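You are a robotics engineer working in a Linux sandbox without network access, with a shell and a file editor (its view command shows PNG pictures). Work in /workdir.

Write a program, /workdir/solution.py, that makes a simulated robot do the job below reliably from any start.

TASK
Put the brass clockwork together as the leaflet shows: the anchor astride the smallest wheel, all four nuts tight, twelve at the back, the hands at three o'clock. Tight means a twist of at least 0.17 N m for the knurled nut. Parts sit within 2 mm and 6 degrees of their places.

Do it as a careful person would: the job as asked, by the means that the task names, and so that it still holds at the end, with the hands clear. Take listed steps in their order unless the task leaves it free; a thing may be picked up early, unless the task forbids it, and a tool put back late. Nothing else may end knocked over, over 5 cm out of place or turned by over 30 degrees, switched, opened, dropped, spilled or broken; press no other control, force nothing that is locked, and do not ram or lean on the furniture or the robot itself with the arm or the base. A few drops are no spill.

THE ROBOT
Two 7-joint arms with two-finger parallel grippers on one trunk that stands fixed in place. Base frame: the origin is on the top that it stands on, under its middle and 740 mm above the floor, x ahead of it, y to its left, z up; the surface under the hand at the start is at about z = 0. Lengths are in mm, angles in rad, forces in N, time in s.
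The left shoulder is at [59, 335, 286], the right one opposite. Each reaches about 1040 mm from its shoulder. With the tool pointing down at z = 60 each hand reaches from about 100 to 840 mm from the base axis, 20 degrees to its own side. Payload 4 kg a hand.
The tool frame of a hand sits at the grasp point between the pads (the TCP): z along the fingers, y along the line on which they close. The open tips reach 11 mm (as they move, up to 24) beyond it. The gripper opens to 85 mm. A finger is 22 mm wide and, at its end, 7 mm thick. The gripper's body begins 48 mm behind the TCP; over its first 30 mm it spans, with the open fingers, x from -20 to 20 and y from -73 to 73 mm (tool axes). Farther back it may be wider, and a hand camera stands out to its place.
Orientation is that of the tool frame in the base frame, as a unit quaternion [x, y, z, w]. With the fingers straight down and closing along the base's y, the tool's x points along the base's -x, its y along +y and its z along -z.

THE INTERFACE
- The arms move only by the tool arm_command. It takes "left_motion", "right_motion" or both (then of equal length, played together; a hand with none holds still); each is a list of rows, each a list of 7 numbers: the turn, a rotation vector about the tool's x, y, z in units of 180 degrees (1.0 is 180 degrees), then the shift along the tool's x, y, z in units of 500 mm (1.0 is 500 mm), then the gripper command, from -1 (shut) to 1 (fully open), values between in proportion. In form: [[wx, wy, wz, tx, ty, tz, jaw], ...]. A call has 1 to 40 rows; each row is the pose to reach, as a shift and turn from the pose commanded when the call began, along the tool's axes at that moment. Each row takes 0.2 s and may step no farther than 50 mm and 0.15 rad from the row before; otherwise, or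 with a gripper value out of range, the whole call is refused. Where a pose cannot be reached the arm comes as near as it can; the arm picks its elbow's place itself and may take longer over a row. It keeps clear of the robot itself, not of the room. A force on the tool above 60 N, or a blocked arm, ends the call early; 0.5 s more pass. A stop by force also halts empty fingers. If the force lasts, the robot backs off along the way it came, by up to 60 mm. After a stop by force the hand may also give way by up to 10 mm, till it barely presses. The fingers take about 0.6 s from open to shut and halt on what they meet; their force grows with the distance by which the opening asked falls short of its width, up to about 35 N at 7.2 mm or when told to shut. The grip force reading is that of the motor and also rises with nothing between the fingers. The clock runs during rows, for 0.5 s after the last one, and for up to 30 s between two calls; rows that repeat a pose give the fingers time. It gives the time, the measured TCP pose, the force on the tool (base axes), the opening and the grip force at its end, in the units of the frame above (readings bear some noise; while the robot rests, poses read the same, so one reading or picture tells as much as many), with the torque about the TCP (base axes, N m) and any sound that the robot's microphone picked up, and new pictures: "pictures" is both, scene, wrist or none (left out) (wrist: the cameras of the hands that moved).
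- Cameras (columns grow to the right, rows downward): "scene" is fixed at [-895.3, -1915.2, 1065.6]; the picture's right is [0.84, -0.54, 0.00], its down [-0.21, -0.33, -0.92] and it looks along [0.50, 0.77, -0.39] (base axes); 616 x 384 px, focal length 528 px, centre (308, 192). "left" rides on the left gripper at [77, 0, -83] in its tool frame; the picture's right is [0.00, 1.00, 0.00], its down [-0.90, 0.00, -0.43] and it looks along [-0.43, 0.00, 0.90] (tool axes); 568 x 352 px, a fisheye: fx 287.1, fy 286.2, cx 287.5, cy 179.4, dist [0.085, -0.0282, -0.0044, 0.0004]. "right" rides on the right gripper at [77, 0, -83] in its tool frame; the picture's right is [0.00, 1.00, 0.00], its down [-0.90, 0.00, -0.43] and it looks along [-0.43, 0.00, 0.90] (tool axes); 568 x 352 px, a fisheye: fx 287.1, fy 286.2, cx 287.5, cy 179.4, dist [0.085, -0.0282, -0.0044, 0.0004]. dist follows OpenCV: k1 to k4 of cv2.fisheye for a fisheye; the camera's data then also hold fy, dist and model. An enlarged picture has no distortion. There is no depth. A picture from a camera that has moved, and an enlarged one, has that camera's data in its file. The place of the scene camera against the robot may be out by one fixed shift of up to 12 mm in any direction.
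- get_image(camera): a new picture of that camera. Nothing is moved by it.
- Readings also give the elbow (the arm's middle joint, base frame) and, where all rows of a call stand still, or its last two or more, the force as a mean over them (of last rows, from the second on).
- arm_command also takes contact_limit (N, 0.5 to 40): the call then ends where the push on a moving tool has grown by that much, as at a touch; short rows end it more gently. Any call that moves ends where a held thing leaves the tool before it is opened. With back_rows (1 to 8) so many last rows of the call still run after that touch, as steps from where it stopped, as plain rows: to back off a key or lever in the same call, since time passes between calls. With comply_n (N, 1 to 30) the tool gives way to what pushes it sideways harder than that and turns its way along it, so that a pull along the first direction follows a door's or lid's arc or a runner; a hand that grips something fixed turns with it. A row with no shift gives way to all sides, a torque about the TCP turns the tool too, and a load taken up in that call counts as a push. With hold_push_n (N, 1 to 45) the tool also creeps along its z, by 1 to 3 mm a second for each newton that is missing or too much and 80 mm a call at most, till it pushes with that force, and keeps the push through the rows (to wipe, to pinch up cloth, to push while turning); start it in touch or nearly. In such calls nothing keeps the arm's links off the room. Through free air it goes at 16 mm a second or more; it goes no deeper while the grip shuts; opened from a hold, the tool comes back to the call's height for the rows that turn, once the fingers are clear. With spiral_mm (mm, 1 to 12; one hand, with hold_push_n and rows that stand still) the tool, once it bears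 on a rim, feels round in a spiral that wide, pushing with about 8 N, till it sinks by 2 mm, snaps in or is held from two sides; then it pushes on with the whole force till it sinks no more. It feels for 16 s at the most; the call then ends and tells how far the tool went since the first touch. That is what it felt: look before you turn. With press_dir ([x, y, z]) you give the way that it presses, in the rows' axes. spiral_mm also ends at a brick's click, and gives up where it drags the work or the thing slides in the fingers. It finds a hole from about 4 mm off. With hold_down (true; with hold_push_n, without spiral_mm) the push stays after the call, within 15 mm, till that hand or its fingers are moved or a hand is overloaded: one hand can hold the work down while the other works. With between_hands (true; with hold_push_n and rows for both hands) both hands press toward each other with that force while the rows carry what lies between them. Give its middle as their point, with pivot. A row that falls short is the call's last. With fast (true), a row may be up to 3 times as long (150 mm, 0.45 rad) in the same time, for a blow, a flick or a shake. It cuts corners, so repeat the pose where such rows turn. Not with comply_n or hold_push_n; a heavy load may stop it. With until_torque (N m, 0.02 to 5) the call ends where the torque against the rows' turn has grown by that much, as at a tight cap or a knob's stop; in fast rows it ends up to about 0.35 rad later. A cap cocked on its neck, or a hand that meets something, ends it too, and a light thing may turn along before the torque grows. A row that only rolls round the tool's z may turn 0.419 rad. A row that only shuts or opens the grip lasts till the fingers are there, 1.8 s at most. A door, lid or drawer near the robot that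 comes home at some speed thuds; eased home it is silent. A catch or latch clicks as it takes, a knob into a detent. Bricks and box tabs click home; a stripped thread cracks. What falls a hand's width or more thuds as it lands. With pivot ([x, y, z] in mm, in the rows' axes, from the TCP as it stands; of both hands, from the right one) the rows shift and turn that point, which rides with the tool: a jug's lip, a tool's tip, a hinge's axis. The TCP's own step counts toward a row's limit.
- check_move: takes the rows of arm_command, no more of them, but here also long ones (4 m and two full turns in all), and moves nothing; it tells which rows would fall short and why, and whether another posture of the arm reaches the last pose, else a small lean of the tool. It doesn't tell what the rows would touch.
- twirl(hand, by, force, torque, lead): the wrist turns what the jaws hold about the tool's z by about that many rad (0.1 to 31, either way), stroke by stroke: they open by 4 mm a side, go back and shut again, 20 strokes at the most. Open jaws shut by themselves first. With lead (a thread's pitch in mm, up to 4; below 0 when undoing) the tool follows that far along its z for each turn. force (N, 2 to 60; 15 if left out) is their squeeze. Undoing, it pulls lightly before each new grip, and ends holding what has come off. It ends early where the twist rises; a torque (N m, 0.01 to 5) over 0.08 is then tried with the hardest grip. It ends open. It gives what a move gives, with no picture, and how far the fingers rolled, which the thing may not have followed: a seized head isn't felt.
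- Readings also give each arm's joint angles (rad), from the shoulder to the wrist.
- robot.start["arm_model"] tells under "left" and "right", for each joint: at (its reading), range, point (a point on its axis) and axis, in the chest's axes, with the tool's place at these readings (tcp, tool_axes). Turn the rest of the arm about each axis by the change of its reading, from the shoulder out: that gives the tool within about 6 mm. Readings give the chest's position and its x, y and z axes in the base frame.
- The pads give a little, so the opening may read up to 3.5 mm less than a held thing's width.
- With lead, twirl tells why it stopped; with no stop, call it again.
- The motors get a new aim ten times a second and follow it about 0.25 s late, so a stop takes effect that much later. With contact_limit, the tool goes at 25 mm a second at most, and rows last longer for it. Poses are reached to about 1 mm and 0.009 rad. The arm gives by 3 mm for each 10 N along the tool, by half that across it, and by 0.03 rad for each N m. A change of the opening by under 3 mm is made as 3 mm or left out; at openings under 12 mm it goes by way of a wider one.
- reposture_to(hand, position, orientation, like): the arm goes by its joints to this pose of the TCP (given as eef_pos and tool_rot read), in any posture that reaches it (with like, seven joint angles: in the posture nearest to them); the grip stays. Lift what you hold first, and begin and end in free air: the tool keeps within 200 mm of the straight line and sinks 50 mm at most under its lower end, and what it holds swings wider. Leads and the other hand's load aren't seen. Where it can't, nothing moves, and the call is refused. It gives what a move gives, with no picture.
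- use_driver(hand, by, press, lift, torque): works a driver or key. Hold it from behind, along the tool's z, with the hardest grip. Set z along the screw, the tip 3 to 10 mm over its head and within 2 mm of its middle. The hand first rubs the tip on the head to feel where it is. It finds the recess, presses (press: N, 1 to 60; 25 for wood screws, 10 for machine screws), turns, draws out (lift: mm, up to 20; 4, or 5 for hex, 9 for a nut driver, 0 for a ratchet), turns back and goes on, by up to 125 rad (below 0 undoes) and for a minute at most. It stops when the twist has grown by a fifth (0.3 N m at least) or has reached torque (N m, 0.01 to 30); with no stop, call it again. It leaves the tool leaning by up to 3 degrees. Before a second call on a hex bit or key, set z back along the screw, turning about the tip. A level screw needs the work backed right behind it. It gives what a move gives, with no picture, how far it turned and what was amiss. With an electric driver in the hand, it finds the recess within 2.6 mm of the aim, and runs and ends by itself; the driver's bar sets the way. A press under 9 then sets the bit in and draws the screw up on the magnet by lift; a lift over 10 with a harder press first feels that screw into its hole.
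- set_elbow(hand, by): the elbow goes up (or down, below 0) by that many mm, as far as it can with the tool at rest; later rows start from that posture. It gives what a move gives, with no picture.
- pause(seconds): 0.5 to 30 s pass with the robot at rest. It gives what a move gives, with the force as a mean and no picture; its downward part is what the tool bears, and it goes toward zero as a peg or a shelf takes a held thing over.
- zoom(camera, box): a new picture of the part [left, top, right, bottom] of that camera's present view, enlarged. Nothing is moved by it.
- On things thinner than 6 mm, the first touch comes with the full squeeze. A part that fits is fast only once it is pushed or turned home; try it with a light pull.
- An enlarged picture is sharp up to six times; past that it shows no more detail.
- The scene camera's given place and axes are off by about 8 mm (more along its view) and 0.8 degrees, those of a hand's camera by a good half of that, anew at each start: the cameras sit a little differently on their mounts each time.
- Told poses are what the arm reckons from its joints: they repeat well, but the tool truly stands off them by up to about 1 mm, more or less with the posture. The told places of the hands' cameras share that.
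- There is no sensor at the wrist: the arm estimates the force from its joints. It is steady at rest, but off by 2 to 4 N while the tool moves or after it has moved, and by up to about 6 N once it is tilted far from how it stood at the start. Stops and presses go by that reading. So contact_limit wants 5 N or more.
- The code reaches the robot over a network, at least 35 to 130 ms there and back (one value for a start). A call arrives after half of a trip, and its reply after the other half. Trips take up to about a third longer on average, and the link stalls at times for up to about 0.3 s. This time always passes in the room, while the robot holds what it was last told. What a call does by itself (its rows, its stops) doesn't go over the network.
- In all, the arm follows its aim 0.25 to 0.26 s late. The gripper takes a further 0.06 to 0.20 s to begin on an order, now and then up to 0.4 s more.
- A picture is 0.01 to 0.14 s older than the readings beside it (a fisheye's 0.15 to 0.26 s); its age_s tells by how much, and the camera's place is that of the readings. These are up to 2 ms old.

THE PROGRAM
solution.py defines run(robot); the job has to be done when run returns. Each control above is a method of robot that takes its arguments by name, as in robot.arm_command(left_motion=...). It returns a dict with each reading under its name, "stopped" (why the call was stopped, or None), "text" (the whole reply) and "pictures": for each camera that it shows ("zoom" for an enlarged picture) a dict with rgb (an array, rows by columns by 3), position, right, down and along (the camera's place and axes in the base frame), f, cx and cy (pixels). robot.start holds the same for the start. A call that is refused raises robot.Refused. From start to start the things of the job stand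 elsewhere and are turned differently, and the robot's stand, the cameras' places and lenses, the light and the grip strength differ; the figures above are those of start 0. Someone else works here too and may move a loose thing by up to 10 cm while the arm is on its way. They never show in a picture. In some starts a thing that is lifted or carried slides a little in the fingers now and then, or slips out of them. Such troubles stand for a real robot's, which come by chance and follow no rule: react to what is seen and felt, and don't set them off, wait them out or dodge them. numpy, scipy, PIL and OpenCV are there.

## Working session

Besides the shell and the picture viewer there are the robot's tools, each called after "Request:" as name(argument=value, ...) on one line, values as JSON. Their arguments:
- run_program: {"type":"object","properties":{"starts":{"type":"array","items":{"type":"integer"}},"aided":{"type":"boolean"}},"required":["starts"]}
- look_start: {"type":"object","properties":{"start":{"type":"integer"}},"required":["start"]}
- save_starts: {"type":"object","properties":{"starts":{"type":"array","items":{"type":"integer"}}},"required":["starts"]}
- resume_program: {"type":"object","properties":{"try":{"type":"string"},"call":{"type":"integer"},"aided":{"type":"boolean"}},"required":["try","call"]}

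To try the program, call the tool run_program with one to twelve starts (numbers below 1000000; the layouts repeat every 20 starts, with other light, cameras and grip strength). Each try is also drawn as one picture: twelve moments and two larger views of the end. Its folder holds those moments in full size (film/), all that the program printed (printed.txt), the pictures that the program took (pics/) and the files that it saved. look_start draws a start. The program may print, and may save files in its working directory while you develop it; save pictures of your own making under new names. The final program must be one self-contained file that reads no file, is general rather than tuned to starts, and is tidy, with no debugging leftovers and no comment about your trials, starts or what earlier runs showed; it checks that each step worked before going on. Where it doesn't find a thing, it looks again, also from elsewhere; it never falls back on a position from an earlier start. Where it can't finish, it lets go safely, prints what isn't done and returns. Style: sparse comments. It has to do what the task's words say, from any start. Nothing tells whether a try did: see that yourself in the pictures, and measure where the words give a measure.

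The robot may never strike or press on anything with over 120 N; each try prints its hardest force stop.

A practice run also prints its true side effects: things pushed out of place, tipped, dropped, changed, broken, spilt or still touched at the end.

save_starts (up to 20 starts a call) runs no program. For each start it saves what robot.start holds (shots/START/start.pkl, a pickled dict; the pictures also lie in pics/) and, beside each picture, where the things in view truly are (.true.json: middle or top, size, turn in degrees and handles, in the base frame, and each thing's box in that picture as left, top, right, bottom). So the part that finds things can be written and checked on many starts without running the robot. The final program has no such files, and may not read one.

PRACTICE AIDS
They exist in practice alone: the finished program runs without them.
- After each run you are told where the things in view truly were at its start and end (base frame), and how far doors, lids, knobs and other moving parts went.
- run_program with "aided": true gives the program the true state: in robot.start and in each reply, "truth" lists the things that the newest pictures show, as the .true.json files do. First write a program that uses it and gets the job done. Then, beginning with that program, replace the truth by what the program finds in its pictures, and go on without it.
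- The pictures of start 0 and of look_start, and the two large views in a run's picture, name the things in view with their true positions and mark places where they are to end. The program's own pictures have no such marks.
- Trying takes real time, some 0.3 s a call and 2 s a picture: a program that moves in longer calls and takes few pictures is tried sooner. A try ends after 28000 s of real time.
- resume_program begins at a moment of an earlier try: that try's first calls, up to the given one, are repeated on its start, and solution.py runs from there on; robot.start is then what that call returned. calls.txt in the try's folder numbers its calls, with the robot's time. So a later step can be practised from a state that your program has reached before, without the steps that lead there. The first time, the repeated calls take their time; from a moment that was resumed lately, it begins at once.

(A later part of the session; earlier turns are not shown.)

```bash
cd /workdir && ls && wc -l src/* && cat build.sh && cat src/a_base.py src/b_shapes.py src/c_parts.py
```

```text
build.sh
dev.py
devtail.py
geo.py
lg
lib0.py
lib1.py
mk.py
mont.py
pics
pk.py
rect.py
runs
sb
shots
solution.py
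src
start0
t1.py
t2.py
t3.py
t4.py
t5.py
t6.py
t7.py
t8.py
t9.py
tt.py
u1.py
u2.py
v
w1.py
w10.py
w2.py
w3.py
w4.py
w5.py
w6.py
w7.py
w8.py
w9.py
x_cfg.py
x_elbow.py
x_exp.py
x_main.py
x_survey.py
x_turn.py
x_wide.py
   89 src/a_base.py
  151 src/b_shapes.py
  129 src/c_parts.py
  182 src/d_vision.py
  149 src/e_search.py
  252 src/f_arm.py
  228 src/g_bench.py
  475 src/h_job.py
 1655 total
#!/bin/bash
# build.sh [tail files...]
cd /workdir; cat src/*.py "$@" > solution.py; python -c "import ast;ast.parse(open('solution.py').read())"
"""Assembles the brass clockwork with two arms and their hand cameras.

Lengths are in mm, angles in rad; a pose is a 4 x 4 matrix in the base frame.
"""
import functools
import itertools

import cv2
import numpy as np
from scipy import ndimage
from scipy.optimize import least_squares
from scipy.spatial.transform import Rotation

PI = np.pi
UP = np.array([0.0, 0.0, 1.0])
inv = np.linalg.inv
norm = np.linalg.norm


# ---------------------------------------------------------------- poses

def pose(at=(0, 0, 0), turn=(0, 0, 0)):
    T = np.eye(4)
    T[:3, :3] = turn if np.ndim(turn) == 2 else cv2.Rodrigues(np.array(turn, float))[0]
    T[:3, 3] = at
    return T


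def yawed(angle, at=(0, 0, 0)):
    return pose(at, (0, 0, angle))


def rotvec(R):
    return Rotation.from_matrix(R[:3, :3]).as_rotvec()


def carry(T, points):
    return np.asarray(points, float) @ T[:3, :3].T + T[:3, 3]


def shifted(T, by):
    return pose(T[:3, 3] + by, T[:3, :3])


def nudged(T, step):
    """T shifted by step[:3] and turned by step[3:] about its own origin."""
    return pose(T[:3, 3] + step[:3], pose(turn=step[3:])[:3, :3] @ T[:3, :3])


def gap(A, B):
    """The step that nudges A to B."""
    return np.r_[B[:3, 3] - A[:3, 3], rotvec(B[:3, :3] @ A[:3, :3].T)]


def unit(v):
    return v / np.maximum(norm(v, axis=-1, keepdims=True), 1e-12)


def wrap(angle, period=2 * PI):
    return (angle + period / 2) % period - period / 2


def heading(v):
    return np.arctan2(v[1], v[0])


def flat(angle):
    return np.array([np.cos(angle), np.sin(angle), 0.0])


def swing(a, b):
    """The shortest rotation vector from direction a to direction b."""
    axis = np.cross(a, b)
    if norm(axis) < 1e-9:
        return np.array([0.0 if a @ b > 0 else PI, 0, 0])
    return unit(axis) * np.arctan2(norm(axis), a @ b)


def tilt_of(T):
    return np.arccos(np.clip(T[2, 2], -1, 1))


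def upright(T):
    return nudged(T, np.r_[0, 0, 0, swing(T[:3, 2], UP)])


def squared(T, like):
    """T turned about its z by the quarter turns that bring it nearest to another pose."""
    return T @ yawed(-PI / 2 * round(heading((inv(like) @ T)[:3, 0]) / (PI / 2)))


# ---------------------------------------------------------------- shapes

TABLE, BRASS, OAK, PINE, WHITE, DARK, BLUE, RED, SHINY = range(9)


def disc(radius, z0, z1, paint, at=(0, 0), bore=0.0, trust=1.0, rim=None):
    """An upright cylinder; trust weighs its edges in a fit, rim its outer ones."""
    return [1, *at, 0, radius, radius, bore, z0, z1, paint, trust, trust if rim is None else rim]


def box(length, width, z0, z1, paint, at=(0, 0), turn=0.0, bore=0.0, trust=1.0):
    return [0, *at, turn, length / 2, width / 2, bore / 2, z0, z1, paint, trust, trust]


def span(lo, hi, origin, ray):
    ray = np.where(np.abs(ray) < 1e-9, 1e-9, ray)
    a, b = (lo - origin) / ray, (hi - origin) / ray
    return np.minimum(a, b), np.maximum(a, b)


class Shape:
    """A rigid thing made of upright prisms, for ray casting, edge fitting and clearances."""

    def __init__(self, prisms):
        self.prisms = np.array(prisms, float)
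        (self.round, self.x, self.y, self.turn, self.a, self.b, self.bore,
         self.z0, self.z1, self.paint, self.trust, self.rim) = self.prisms.T
        self.round = self.round > 0
        self.paint = self.paint.astype(int)
        self.skin = self._skin()
        self.low, self.high = self.skin.min(0), self.skin.max(0)
        self.middle = (self.low + self.high) / 2
        self.radius = norm(self.skin - self.middle, axis=1).max()

    def _outline(self, k, a, b, step):
        """Points and outward normals round a circle or rectangle about prism k."""
        if self.round[k]:
            angle = np.linspace(0, 2 * PI, max(10, int(2 * PI * a / step)), endpoint=False)
            out = np.c_[np.cos(angle), np.sin(angle)]
            xy = a * out
        else:
            xy, out = [], []
            for n, depth, half in (((1, 0), a, b), ((0, 1), b, a), ((-1, 0), a, b), ((0, -1), b, a)):
                count = max(2, int(2 * half / step))
                along = (np.arange(count) + 0.5) / count * 2 * half - half
                xy.append(depth * np.array(n) + np.outer(along, (-n[1], n[0])))
                out.append(np.tile(n, (count, 1)))
            xy, out = np.vstack(xy), np.vstack(out)
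        R = yawed(self.turn[k])[:2, :2]
        return xy @ R.T + (self.x[k], self.y[k]), out @ R.T

    def _skin(self):
        points = []
        for k in range(len(self.prisms)):
            least, height = min(self.a[k], self.b[k]), self.z1[k] - self.z0[k]
            step = np.clip(max(least, self.a[k] / 4) / 3, 3.5, 60)
            inset = np.arange(0, least - self.bore[k], 1.5 * step)
            rings = [self._outline(k, self.a[k] - d, self.b[k] - d, 1.5 * step if d else step)[0] for d in inset]
            if not self.round[k]:
                rings[0] = np.vstack([rings[0], self._corners(k, self.a[k], self.b[k])])
            for z in np.linspace(self.z0[k], self.z1[k], 2 + min(8, int(height / step / 2))):
                xy = np.vstack(rings) if z == self.z1[k] else rings[0]
                points.append(np.c_[xy, np.full(len(xy), z)])
        return np.vstack(points)

    def _corners(self, k, a, b):
        return np.array([[a, b], [a, -b], [-a, b], [-a, -b]]) @ yawed(self.turn[k])[:2, :2].T + (self.x[k], self.y[k])

    def _local(self, x, y):
        c, s = np.cos(self.turn), np.sin(self.turn)
        return c * x + s * y, c * y - s * x

    def distance(self, points):
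        """Distance of each point from the shape, below zero inside; bores count as filled."""
        x, y = self._local(points[:, :1] - self.x, points[:, 1:2] - self.y)
        dx = np.where(self.round, np.hypot(x, y) - self.a, np.abs(x) - self.a)
        dy = np.where(self.round, -1e3, np.abs(y) - self.b)
        dz = np.maximum(self.z0 - points[:, 2:], points[:, 2:] - self.z1)
        outside = np.sqrt(np.maximum(dx, 0) ** 2 + np.maximum(dy, 0) ** 2 + np.maximum(dz, 0) ** 2)
        return (outside + np.minimum(np.maximum(np.maximum(dx, dy), dz), 0)).min(1)

    def cast(self, eye, rays):
        """Range to the first prism along each unit ray, that prism, and whether a flat face is hit."""
        ox, oy = self._local(eye[0] - self.x, eye[1] - self.y)
        dx, dy = self._local(rays[:, :1], rays[:, 1:2])
        dd = np.maximum(dx * dx + dy * dy, 1e-12)
        mid = -(ox * dx + oy * dy) / dd
        miss = ox * ox + oy * oy - mid * mid * dd

        def through(a, b):
            half = np.sqrt(np.abs(a * a - miss) / dd) * np.sign(a * a - miss)
            (x0, x1), (y0, y1) = span(-a, a, ox, dx), span(-b, b, oy, dy)
            return (np.where(self.round, mid - half, np.maximum(x0, y0)),
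                    np.where(self.round, mid + half, np.minimum(x1, y1)))

        lid, floor = span(self.z0, self.z1, eye[2], rays[:, 2:])
        enter, leave = through(self.a, self.b)
        enter, leave = np.maximum(enter, lid), np.minimum(leave, floor)
        near, far = through(self.bore, self.bore)
        hit = np.where((self.bore > 0) & (near < enter) & (enter < far), far, enter)
        hit = np.where((hit < leave) & (hit > 0), hit, np.inf)
        k = hit.argmin(1)
        rows = np.arange(len(rays))
        return hit[rows, k], k, hit[rows, k] == lid[rows, k]

    def edges(self, eye, step):
        """Points on the edges and contours as seen from eye, their tangents and their weights."""
        rows = []
        for k in range(len(self.prisms)):
            z0, z1 = self.z0[k], self.z1[k]
            for a, b, trust in ((self.a[k], self.b[k], self.rim[k]), (self.bore[k], self.bore[k], self.trust[k])):
                if a <= 0 or trust <= 0:
                    continue
                xy, out = self._outline(k, a, b, step * (2.5 if max(a, b) > 45 else 1))
                one = np.ones((len(xy), 1))
                rows += [np.c_[xy, z * one, -out[:, 1], out[:, 0], 0 * one, trust * one] for z in (z0, z1)]
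                if z1 - z0 < 2.5:
                    continue
                if self.round[k]:
                    to = eye[:2] - (self.x[k], self.y[k])
                    side = heading(to) + np.arccos(min(1, a / norm(to))) * np.array([1, -1])
                    posts = a * np.c_[np.cos(side), np.sin(side)] + (self.x[k], self.y[k])
                else:
                    posts = self._corners(k, a, b)
                count = max(1, int((z1 - z0) / step / 1.5))
                for (x, y), i in itertools.product(posts, range(count)):
                    rows.append([[x, y, z0 + (i + 0.5) / count * (z1 - z0), 0, 0, 1, trust]])
        rows = np.vstack(rows)
        return rows[:, :3], rows[:, 3:6], rows[:, 6]


def clearance(bodies, scene, enough=30.0):
    """The least distance between two lists of (shape, pose), up to enough."""
    least = enough
    for (a, A), (b, B) in itertools.product(bodies, scene):
        if norm(carry(A, a.middle) - carry(B, b.middle)) > a.radius + b.radius + least:
            continue
        between = inv(B) @ A
        for points, shape in ((carry(between, a.skin), b), (carry(inv(between), b.skin), a)):
            points = points[((points > shape.low - least) & (points < shape.high + least)).all(1)]
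            if len(points):
                least = min(least, shape.distance(points).min())
        if least < 0:
            break
    return least


def lowest(bodies):
    return min((shape.skin @ T[2, :3]).min() + T[2, 3] for shape, T in bodies)


# ---------------------------------------------------------------- the things of the job

class Kind:
    """A sort of thing.

    period: the least turn about its axis that leaves its looks the same (0: any).
    leans: the tilts at which it may rest besides upright.
    hold: width, lowest and highest level of the piece that the fingers take; faces: how many ways they fit it.
    """

    def __init__(self, name, prisms, paint, period, leans=(), hold=None, faces=24, count=1):
        self.name, self.shape, self.paint, self.period = name, Shape(prisms), paint, period
        self.leans, self.hold, self.faces, self.count = leans, hold, faces, count


def arbor():
    return [disc(6, 0, 49, SHINY, bore=3.03), disc(5, 49, 50, SHINY, bore=3.03)]


def wheel(name, radius, inner, level, leans, extra=()):
    spokes = [box(2 * inner + 2, 3.9, level + 0.1, level + 2.4, BRASS, turn=k * PI / 3) for k in range(3)]
    prisms = [disc(radius - 1.1, level, level + 3, BRASS, bore=inner, rim=0.02),
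              disc(9, level - 0.5, level + 3, BRASS), disc(8, level + 3, level + 4, BRASS)]
    return Kind(name, arbor() + prisms + spokes + list(extra), BRASS, PI / 3, leans, (12, max(30, level + 6), 50), 6)


def hand(name, hub, hole, spade, length):
    prisms = [box(hub, hub, 0, 10.1, DARK, bore=hole),
              box(4, length - hub / 2 - 4, 0, 1.7, DARK, (0, (length + hub / 2 - 4) / 2)),
              box(7, 7, 0, 1.7, DARK, (0, spade), PI / 4, trust=0.1)]
    return Kind(name, prisms, DARK, 2 * PI, (), (hub, 2.8, 10.1), faces=4)


DECK = 28.0
PINS = [(-28.2, -34.85), (0.0, 0.0), (33.25, 19.95), (9.4, 43.85), (-26.4, 50.15)]
STUDS = [(66.5, 66.5), (-66.5, 66.5), (-66.5, -66.5), (66.5, -66.5)]
PEGS = [(-55.6, -64.8), (-51.6, 83.3), (44.3, 53.3), (40.4, -54.4), (-55.8, 12.4)]
PIN_TOP, STUD_TOP = 74.0, 91.3


def pin(at):
    return [disc(2.6, DECK, PIN_TOP - 1.9, SHINY, at), disc(1.3, PIN_TOP - 1.9, PIN_TOP, SHINY, at)]


def stud(at):
    return [disc(2.95, DECK, STUD_TOP - 1.3, SHINY, at), disc(2, STUD_TOP - 1.3, STUD_TOP, SHINY, at)]


BLOCK = Kind('block', [box(190, 190, 0, 24, OAK, trust=0.1), box(188, 188, 24, 25, OAK, trust=0),
                       box(160, 160, 25, DECK, BRASS), *sum(map(pin, PINS), []), *sum(map(stud, STUDS), [])],
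             OAK, PI / 2)
TRAY = Kind('tray', [box(179, 214, 0, 8, PINE)] + [disc(2, 8, 27.5, PINE, (k * x, k * y), trust=0)
                                                   for x, y in PEGS for k in (1, -1)], PINE, PI)
REST = Kind('rest', [box(12, 120, 0, 9, PINE)] + [box(140, 9, 0, 9, PINE, (0, y)) for y in (-63.5, 63.5)], PINE, PI)
LEAFLET = Shape([box(315, 450, -60, 3, SHINY, (150, 0))])
LEAFLET_LEAN = pose(turn=(0, -PI / 3, 0))
WALL = Shape([box(60, 2400, 0, 1200, SHINY, (240, 0))])

WHEELS = [wheel('great wheel', 37.5, 31.5, 14, (0.27, 0.6), [disc(22.3, 1, 10, BRASS)]),
          wheel('centre wheel', 31.5, 25.7, 20, (0.3, 0.66)),
          wheel('third wheel', 26.5, 20.6, 26, (0.6, 0.92)),
          wheel('escape wheel', 22, 16, 32, (0.8, 1.1))]
ANCHOR = Kind('anchor', arbor() + [disc(9, 30.8, 35.8, BLUE)]
              + [box(28, 5, 32, 34.5, BLUE, (14 * np.cos(0.855), 14 * k * np.sin(0.855)), 0.855 * k) for k in (1, -1)]
              + [box(4.7, 2.9, 32, 34.5, BLUE, (20.1, 19.2 * k), -0.864 * k) for k in (1, -1)],
              BLUE, 2 * PI, (1.15, PI / 2), (12, 37.3, 50), 6)
PILLAR = Kind('pillar', [disc(10, 0, 3.8, BRASS, bore=3.5), disc(8.5, 3.8, 47, BRASS, bore=3.5),
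                         disc(10, 24, 27, BRASS, bore=3.5, trust=0.3), disc(10, 47, 51, BRASS, bore=3.5)],
              BRASS, 0, (PI / 2,), (20, 20, 51), count=4)
PLATE = Kind('front plate', [box(157, 157, 0, 2.5, BRASS, bore=114.8), box(117, 18, 0, 2.5, BRASS),
                             box(18, 117, 0, 2.5, BRASS), box(17.8, 17.8, 2.5, 15.4, BRASS),
                             box(9.9, 9.9, 15.4, 26.3, SHINY), box(5.2, 5.2, 26.3, 36.7, SHINY)]
             + [disc(4, 0, 2.52, SHINY, at) for at in STUDS], BRASS, PI / 2, (), (17.8, 4.5, 15.4), faces=4)
NUT = Kind('nut', [disc(12.5, 0, 11.9, SHINY, bore=3.35)], WHITE, 0, (), (25, 2.5, 11.9), count=4)
DIAL = Kind('dial', [disc(60, 0, 3, WHITE, bore=9), box(27, 27, 0, 12.8, BRASS, bore=19.1)],
            WHITE, PI / 2, (), (27, 4.8, 12.8), faces=4)
HOUR = hand('hour hand', 18, 11.1, 26.7, 38)
MINUTE = hand('minute hand', 14, 6.5, 44.2, 54)
PARTS = [*WHEELS, ANCHOR, PILLAR, PLATE, NUT, DIAL, HOUR, MINUTE]


class Thing:
    def __init__(self, kind, T):
        self.kind, self.T = kind, T
        self.seated, self.oriented = False, kind is not DIAL

    @property
    def body(self):
        return self.kind.shape, self.T

    @property
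    def middle(self):
        return carry(self.T, self.kind.shape.middle)


# ---------------------------------------------------------------- the robot's shape

SHOULDER_HEIGHT, UPPER_ARM, FOREARM, HAND = 286.0, 421.0, 314.0, 309.5
CAMERA_AT = np.array([77.0, 0.0, -83.0])
POLE = Shape([disc(52, 0, 110, SHINY), disc(25, 110, 900, SHINY)])


def fingertip(width):
    """How far the tips reach beyond the TCP at this opening."""
    return np.sqrt(57 ** 2 - (width / 2 - 6.2) ** 2) - 33


@functools.lru_cache(None)
def gripper(width):
    tip, half = fingertip(width), width / 2
    prisms = [box(40, 84, -103, -48, SHINY), disc(38, -142, -103, SHINY), disc(47, -330, -142, SHINY),
              box(36, 42, -116, -83, SHINY, (78, 0)), box(76, 100, -166, -138, SHINY, (38, 0))]
    for k in (1, -1):
        prisms += [box(22, 8, tip - 37.5, tip, SHINY, (0, k * (half + 4))),
                   box(22, 6, tip - 37.5, tip - 7, SHINY, (0, k * (half + 10.5))),
                   box(29, 31, -60, tip - 37.5, SHINY, (0, k * (half + 15.5))),
                   box(38, 40, -97, -55, SHINY, (0, k * (45 + width / 8)))]
    return Shape(prisms)


@functools.lru_cache(None)
def limb(length):
    return Shape([disc(50, -45, length + 45, SHINY)])


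def link(a, b):
    return limb(round(norm(b - a) / 10) * 10), pose(a, swing(UP, unit(b - a)))
```

```bash
cd /workdir && cat src/d_vision.py src/e_search.py
```

```text
# ---------------------------------------------------------------- pictures

def ramp(x, zero, one):
    return np.clip((x - zero) / (one - zero), 0, 1)


def band(x, a, b, c, d):
    return np.minimum(ramp(x, a, b), ramp(x, d, c))


def cast(scene, eye, rays):
    """Range, paint and surface number of the first hit among (shape, pose) pairs."""
    depth = np.full(len(rays), np.inf)
    paint = np.full(len(rays), TABLE)
    surface = np.full(len(rays), -1)
    for n, (shape, T) in enumerate(scene):
        to = carry(T, shape.middle) - eye
        near = np.flatnonzero(to @ to - (rays @ to) ** 2 < (shape.radius + 3) ** 2)
        if len(near):
            t, k, lid = shape.cast(carry(inv(T), eye), rays[near] @ T[:3, :3])
            first = t < depth[near]
            i, k = near[first], k[first]
            shiny = (shape.paint[k] == SHINY) & lid[first]
            depth[i], paint[i] = t[first], np.where(shiny, WHITE, shape.paint[k])
            surface[i] = 1000 * n + 2 * k + lid[first]
    return depth, paint, surface


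class View:
    """An undistorted picture with its camera's pose, and what hides part of it."""

    def __init__(self, picture, camera, gains=(1, 1, 1), hiding=()):
        self.camera, self.eye, self.hiding = camera, camera[:3, 3], list(hiding)
        self.f, self.centre = picture['f'], np.array([picture['cx'], picture['cy']]) - 0.5
        rgb = np.minimum(picture['rgb'] / np.float32(255) * np.float32(gains), np.float32(min(*gains, 1)))
        self.rgb = cv2.GaussianBlur(rgb, (0, 0), 0.7)
        self.size = np.array(rgb.shape[1::-1])
        self.lab = cv2.cvtColor(self.rgb, cv2.COLOR_RGB2Lab) * np.float32([1, 1.6, 1.2])
        self._paints = None

    @property
    def paints(self):
        """For each paint, how well each pixel matches it, from 0 to 1."""
        if self._paints is None:
            hue, sat, val = cv2.split(cv2.cvtColor(self.rgb, cv2.COLOR_RGB2HSV))
            lit = ramp(val, 0.10, 0.20)
            glare = band(hue, 40, 46, 66, 80) * band(sat, 0.12, 0.22, 0.45, 0.58) * ramp(val, 0.4, 0.6)
            maps = {
                TABLE: band(hue, 85, 110, 180, 195) * ramp(sat, 0.10, 0.20) * ramp(val, 0.05, 0.12),
                BRASS: np.minimum(1, glare + band(hue, 36, 42, 62, 80) * ramp(sat, 0.40, 0.55) * lit),
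                OAK: band(hue, 12, 20, 36, 42) * ramp(sat, 0.45, 0.58) * lit,
                PINE: np.maximum(glare, band(hue, 15, 24, 44, 54) * band(sat, 0.14, 0.24, 0.45, 0.58) * ramp(val, 0.25, 0.4)),
                WHITE: ramp(sat, 0.24, 0.14) * ramp(val, 0.28, 0.42),
                DARK: np.maximum(ramp(val, 0.16, 0.09), band(hue, 195, 210, 270, 300) * ramp(val, 0.32, 0.22)),
                BLUE: band(hue, 192, 205, 235, 250) * ramp(sat, 0.35, 0.5) * ramp(val, 0.14, 0.24),
                RED: ramp(np.abs(wrap(hue, 360)), 20, 12) * ramp(sat, 0.35, 0.5) * lit,
                SHINY: np.full(hue.shape, 0.5)}
            self._paints = np.dstack([maps[k] for k in range(len(maps))]).astype(np.float32)
        return self._paints

    @property
    def downward(self):
        """The pixels that look steeply down."""
        return self.rays(np.dstack(np.meshgrid(*map(np.arange, self.size))))[..., 2] < -0.5

    def project(self, points):
        p = (points - self.eye) @ self.camera[:3, :3]
        return self.centre + self.f * p[..., :2] / np.maximum(p[..., 2:], 1e-3)

    def rays(self, uv):
        xy = (uv - self.centre) / self.f
        return unit(np.concatenate([xy, np.ones(xy.shape[:-1] + (1,))], -1)) @ self.camera[:3, :3].T

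    def onto(self, uv, height):
        rays = self.rays(uv)
        return self.eye + rays * (height - self.eye[2]) / np.minimum(rays[..., 2:], -1e-3)

    def shows(self, uv, margin=2):
        return ((uv > margin) & (uv < self.size - 1 - margin)).all(-1)

    def sample(self, image, uv):
        uv = uv.astype(np.float32)
        return cv2.remap(image, uv[..., 0], uv[..., 1], cv2.INTER_LINEAR, borderMode=cv2.BORDER_REPLICATE)

    def presence(self, shape, T, others):
        """How much of the shape's paint shows where it should; 1 where too little of it is in sight."""
        middle = carry(T, shape.middle)
        across = np.dstack([*np.mgrid[-12:13, -12:13], np.zeros((25, 25))]).reshape(-1, 3) * shape.radius / 12
        points = middle + across @ self.camera[:3, :3].T
        uv = self.project(points)
        paint = cast([(shape, T)], self.eye, unit(points - self.eye))[1]
        due = (paint != TABLE) & (paint != SHINY)
        seen = due & self.shows(uv) & (cast([(shape, T), *others, *self.hiding], self.eye, unit(points - self.eye))[2] < 1000)
        if seen.sum() < 0.7 * max(1, due.sum()):
            return 1.0
        u, v = np.rint(uv[seen]).astype(int).T
        return self.paints[v, u, paint[seen]].mean()

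    def edge_points(self, shape, T, others, spacing):
        """The shape's visible edge points with their normals in the picture and the paints on both sides."""
        scale = norm(carry(T, shape.middle) - self.eye) / self.f
        local, tangent, trust = shape.edges(carry(inv(T), self.eye), spacing * scale)
        P = carry(T, local)
        uv = self.project(P)
        along = self.project(P + 0.1 * tangent @ T[:3, :3].T) - uv
        keep = self.shows(uv, 6) & (norm(along, axis=1) > 0.02 / scale)
        local, P, uv, trust, along = local[keep], P[keep], uv[keep], trust[keep], unit(along[keep])
        normal = along[:, ::-1] * (1, -1)
        scene = [(shape, T), *others, *self.hiding]
        (d0, p0, s0), (d1, p1, s1) = (cast(scene, self.eye, self.rays(uv + k * normal)) for k in (-0.8, 0.8))
        reach = norm(P - self.eye, axis=1)
        slack = 1.0 + 4 * scale
        keep = (cast(scene, self.eye, unit(P - self.eye))[0] > reach - slack) & (s0 != s1)
        keep &= np.minimum(d0, d1) > reach - 2 * slack
        with np.errstate(invalid='ignore'):
            level = (s0 % 2 == 1) & (s1 % 2 == 1) & (np.abs(d0 - d1) < slack)
        keep &= ((s0 // 1000 == 0) | (s1 // 1000 == 0)) & ~(level & (p0 == p1))
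        trust = trust * np.where(p0 == p1, 0.3, 1.0)
        return local[keep], normal[keep], trust[keep], p0[keep], p1[keep]

    def find_edges(self, uv, normal, paint0, paint1, reach):
        """Offset of the best edge along each normal, in pixels, and its strength from 0 to 1."""
        s = np.arange(-reach - 1.5, reach + 1.6, 0.5)
        grid = uv[:, None] + s[:, None] * normal[:, None]
        side = normal[:, None, ::-1] * (1, -1)
        colour = sum(self.sample(self.lab, grid + k * side) for k in (-1.2, 0, 1.2)) / 3
        slope = norm(colour[:, 4:] - colour[:, :-4], axis=2)
        s = s[2:-2]
        score = np.sqrt(slope) * np.exp(-0.5 * (s / (0.8 * reach)) ** 2)
        if reach > 2.5:
            rows = np.arange(len(uv))[:, None]
            for paint, k in ((paint0, -2.0), (paint1, 2.0)):
                at = np.rint(np.clip(grid[:, 2:-2] + k * normal[:, None], 0, self.size - 1)).astype(int)
                score = score * (0.3 + self.paints[at[..., 1], at[..., 0], paint[rows]])
        peak = (slope[:, 1:-1] >= slope[:, :-2]) & (slope[:, 1:-1] > slope[:, 2:])
        i = (score[:, 1:-1] * peak).argmax(1)
        rows = np.arange(len(uv))
        a, b, c = (slope[rows, i + k] for k in range(3))
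        offset = s[i + 1] + 0.25 * np.clip((a - c) / np.minimum(a - 2 * b + c, -1e-6), -1, 1)
        return offset, ramp(b, 2.5, 14) * peak[rows, i]


class Fit:
    """A fitted pose, the share of its edges that were found, and its information matrix."""

    def __init__(self, T, share=0.0, info=None):
        self.T, self.share, self.info = T, share, info


def fit(views, shape, T, spread, others=(), reaches=(8, 5, 3, 2, 2), spacing=6.0):
    """Refines a pose by the edges in the views; spread is the start's uncertainty, as a step."""
    start, prior = T, np.diag(1 / np.square(spread))
    share, info = 0.0, np.zeros((6, 6))
    for reach in reaches:
        found = []
        for view in views:
            local, normal, trust, p0, p1 = view.edge_points(shape, T, others, spacing)
            if len(local):
                uv = view.project(carry(T, local))
                offset, strength = view.find_edges(uv, normal, p0, p1, reach)
                found.append((view, local, normal, uv + offset[:, None] * normal, trust, strength))
        if not found:
            break
        trust, strength = (np.concatenate([f[k] for f in found]) for k in (4, 5))
        for width in np.geomspace(1.3 * reach, max(1.2, 0.5 * reach), 4):
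            error, slope = [], []
            for view, local, normal, target, _, _ in found:
                P = carry(T, local)
                uv = view.project(P)
                error.append(((target - uv) * normal).sum(1))
                depth = (P - view.eye) @ view.camera[:3, 2]
                pull = np.c_[view.f * normal, -((uv - view.centre) * normal).sum(1)] / depth[:, None]
                pull = pull @ view.camera[:3, :3].T
                slope.append(np.c_[pull, np.cross(P - T[:3, 3], pull)])
            error, slope = np.concatenate(error), np.vstack(slope)
            weight = trust * strength * np.maximum(0, 1 - (error / width) ** 2) ** 2 / (0.75 * reach) ** 2
            info = slope.T @ (slope * weight[:, None])
            T = nudged(T, np.linalg.solve(info + prior, slope.T @ (weight * error) + prior @ gap(T, start)))
        share = (trust * (strength > 0.15) * (np.abs(error) < 1.2)).sum() / trust.sum()
    return Fit(T, share, info)


# ---------------------------------------------------------------- finding things

def stances(kind):
    """The ways in which a thing may rest, upright first, each with its middle over the origin."""
    def rested(R):
        at = -R @ kind.shape.middle
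        return pose([at[0], at[1], -(kind.shape.skin @ R[2]).min()], R)

    def turns(period, step):
        return [yawed(a)[:3, :3] for a in np.linspace(0, period, max(1, round(period / step)), endpoint=False)]

    upright = [rested(R) for R in turns(kind.period, np.clip(8 / kind.shape.radius, 0.08, 0.26))]
    leaning = [rested(R @ pose(turn=(0, lean, 0))[:3, :3] @ roll) for lean in kind.leans
               for R in turns(2 * PI, 0.4) for roll in turns(kind.period, 0.55)]
    return upright, leaning


class Search:
    """What the known things leave unexplained in a view, and templates matched to that."""

    def __init__(self, view, scene, ground, on_table):
        self.view, self.scene, self.ground, self.on_table = view, list(scene), ground, on_table
        self.uv = np.dstack(np.meshgrid(*(np.arange(0, n, 2.0) for n in view.size)))
        self.rays = view.rays(self.uv).reshape(-1, 3)
        self.paints = view.paints[::2, ::2]
        self.depth = np.full(len(self.rays), np.inf)
        self.paint = np.full(len(self.rays), TABLE)
        self.explain(self.scene + view.hiding)

    def explain(self, bodies):
        depth, paint, _ = cast(bodies, self.view.eye, self.rays)
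        nearer = depth < self.depth
        self.depth[nearer], self.paint[nearer] = depth[nearer], paint[nearer]
        shape = self.paints.shape[:2]
        paint, reach = self.paint.reshape(shape), np.ones((5, 5), np.uint8)
        known = np.dstack([cv2.dilate((paint == k).astype(np.uint8), reach) for k in range(SHINY + 1)])
        self.loose = np.maximum(0, self.paints - (self.paints * known).max(2, keepdims=True)) * (1 - known[..., SHINY:])
        self.loose[..., TABLE] = self.loose[..., SHINY] = 0
        level = np.where(np.isfinite(self.depth), self.view.eye[2] + self.depth * self.rays[:, 2], -1)
        self.level = level.reshape(shape).astype(np.float32)

    def seeds(self, kind):
        """Places where enough unexplained paint of the kind's colour lies together."""
        height = kind.shape.middle[2]
        spots = self.view.onto(self.uv, height)
        scale = 2 * (self.view.eye[2] - height) / max(0.5, -self.view.camera[2, 2]) / self.view.f
        size = 0.5 * kind.shape.radius / scale
        mass = cv2.GaussianBlur(self.loose[..., kind.paint] * (self.rays[:, 2] < -0.35).reshape(spots.shape[:2]),
                                (0, 0), size, borderType=cv2.BORDER_CONSTANT)
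        peaks = (mass == ndimage.maximum_filter(mass, 2 * int(size) + 1)) & (mass > 0.04)
        spots = spots[peaks][np.argsort(-mass[peaks])]
        return [spot for spot in spots if self.on_table(spot) > -0.5 * kind.shape.radius][:10]

    def match(self, kind, poses, seed, slack=0.6):
        """The best of the poses shifted near the seed, and its quality up to 1."""
        view, radius = self.view, kind.shape.radius
        step = radius / 15
        n = int(15 / max(0.5, unit(view.eye - seed)[2])) + 3
        m = n + int(15 * slack)
        cells = np.dstack([*np.mgrid[-m:m + 1, -m:m + 1], np.zeros((2 * m + 1,) * 2)]) * step + seed
        uv = view.project(cells)
        blur = max(0.3, 0.2 * step * view.f / norm(view.eye - seed))
        used = set(kind.shape.paint) - {SHINY} | {kind.paint}
        patch = {k: view.sample(cv2.GaussianBlur(self.loose[..., k], (0, 0), blur), uv / 2) for k in used}
        seen = (view.shows(uv) & (view.sample(self.level, uv / 2) < seed[2] + 3 + 5 * (kind in WHEELS)))
        seen = seen.astype(np.float32)
        rays = unit(cells[m - n:m + n + 1, m - n:m + n + 1].reshape(-1, 3) - view.eye)

        def total(image, mask):
            return cv2.matchTemplate(image, mask.astype(np.float32), cv2.TM_CCORR)

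        best, floor = (-1.0, None), self.ground(seed)
        for T in poses:
            T = shifted(T, (*seed[:2], floor))
            paint = cast([(kind.shape, T)], view.eye, rays)[1].reshape(2 * n + 1, -1)
            on = (paint != TABLE) & (paint != SHINY)
            ring = ndimage.binary_dilation(paint != TABLE, iterations=2) & (paint == TABLE)
            shown = total(seen, on)
            quality = sum(total(patch[k] * seen, paint == k) for k in used) / (shown + 1e-3)
            quality -= 0.8 * total(patch[kind.paint] * seen, ring) / (total(seen, ring) + 1e-3)
            quality *= ramp(shown / max(1, on.sum()), *((0.1, 0.3) if radius > 85 else (0.5, 0.85)))
            i = np.unravel_index(quality.argmax(), quality.shape)
            if quality[i] > best[0]:
                best = quality[i], shifted(T, (np.r_[i, m - n] - (m - n)) * step)
        return best

    def best(self, kind, seed, leaning):
        """A fitted thing of this kind near the seed with its score, if there is one."""
        poses = stances(kind)[leaning]
        quality, T = self.match(kind, poses, seed) if poses else (0, None)
        if quality < 0.25:
            return 0, None
        quality, T = self.match(kind, poses, np.r_[carry(T, kind.shape.middle)[:2], seed[2]], 0.2)
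        if quality < 0.3:
            return 0, None
        size = kind.shape.radius / 15 * self.view.f / norm(self.view.eye - seed)
        lean = 0.15 if leaning else 0.03 if kind in (PLATE, *WHEELS) else 0.003
        found = fit([self.view], kind.shape, T, [8, 8, 3 if lean > 0.01 else 0.5, lean, lean, 0.2], self.scene,
                    np.geomspace(max(3, 1.5 * size), 2, 5), 4)
        return (quality + found.share) / 2, Thing(kind, found.T)

    def find(self, wanted):
        """Things of the wanted kinds (listed once for each that is missing), the surest first."""
        wanted, found = list(wanted), []
        for leaning, needed in ((False, 0.66), (True, 0.5), (False, 0.5)):
            offers = [self.best(kind, seed, leaning) for kind in dict.fromkeys(wanted) for seed in self.seeds(kind)]
            for score, thing in sorted(offers, key=lambda offer: -offer[0]):
                if score < needed:
                    break
                if thing.kind in wanted and all(norm(thing.middle - other.middle) > 20 for other in found):
                    thing.score = score
                    found.append(thing)
                    wanted.remove(thing.kind)
                    self.scene.append(thing.body)
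                    self.explain([thing.body])
        return found


def find_leaflet(views, on_table):
    """The leaflet's pose, from the longest straight border of white on green well inside the table."""
    points, inward = [], []
    for view in views:
        green, white = (cv2.GaussianBlur(view.paints[..., k], (0, 0), 1.5) for k in (TABLE, WHITE))
        v, u = np.nonzero((green > 0.4) & (white > 0.25) & view.downward)
        uv, slope = np.c_[u, v].astype(float), np.dstack(np.gradient(green)[::-1])[v, u]
        points.append(view.onto(uv, 0))
        inward.append(view.onto(uv - unit(slope), 0) - points[-1])
    points, inward = np.vstack(points), np.vstack(inward)
    inside = np.array([on_table(p) > 70 for p in points], bool)
    points, inward, best = points[inside], inward[inside], (32, None)
    for angle in np.arange(0, 2 * PI, 0.015):
        local = carry(yawed(-angle), points[inward @ flat(angle) > 0])
        if len(local) < 50:
            continue
        cells = np.histogram2d(local[:, 0], local[:, 1], 240, [(-1200, 1200)] * 2)[0] > 0
        cells = cells[1:] | cells[:-1]
        lengths = ndimage.uniform_filter1d(cells.astype(float), 42, axis=1) * 42
        i, j = np.unravel_index(lengths.argmax(), lengths.shape)
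        if lengths[i, j] > best[0]:
            near = (np.abs(local[:, :2] - (10 * i - 1190, 10 * j - 1200)) < (10, 230)).all(1)
            best = lengths[i, j], carry(yawed(angle), local[near]), angle
    if best[1] is None:
        return None
    *along, x, y = cv2.fitLine(best[1][:, :2].astype(np.float32), cv2.DIST_HUBER, 0, 0.1, 0.001).ravel()
    foot = yawed(best[2] + wrap(heading(along) - PI / 2 - best[2], PI), (x, y, 0))
    ends = np.percentile(carry(inv(foot), best[1])[:, 1], (0.5, 99.5))
    return foot @ pose((0, ends.mean(), 0))
```

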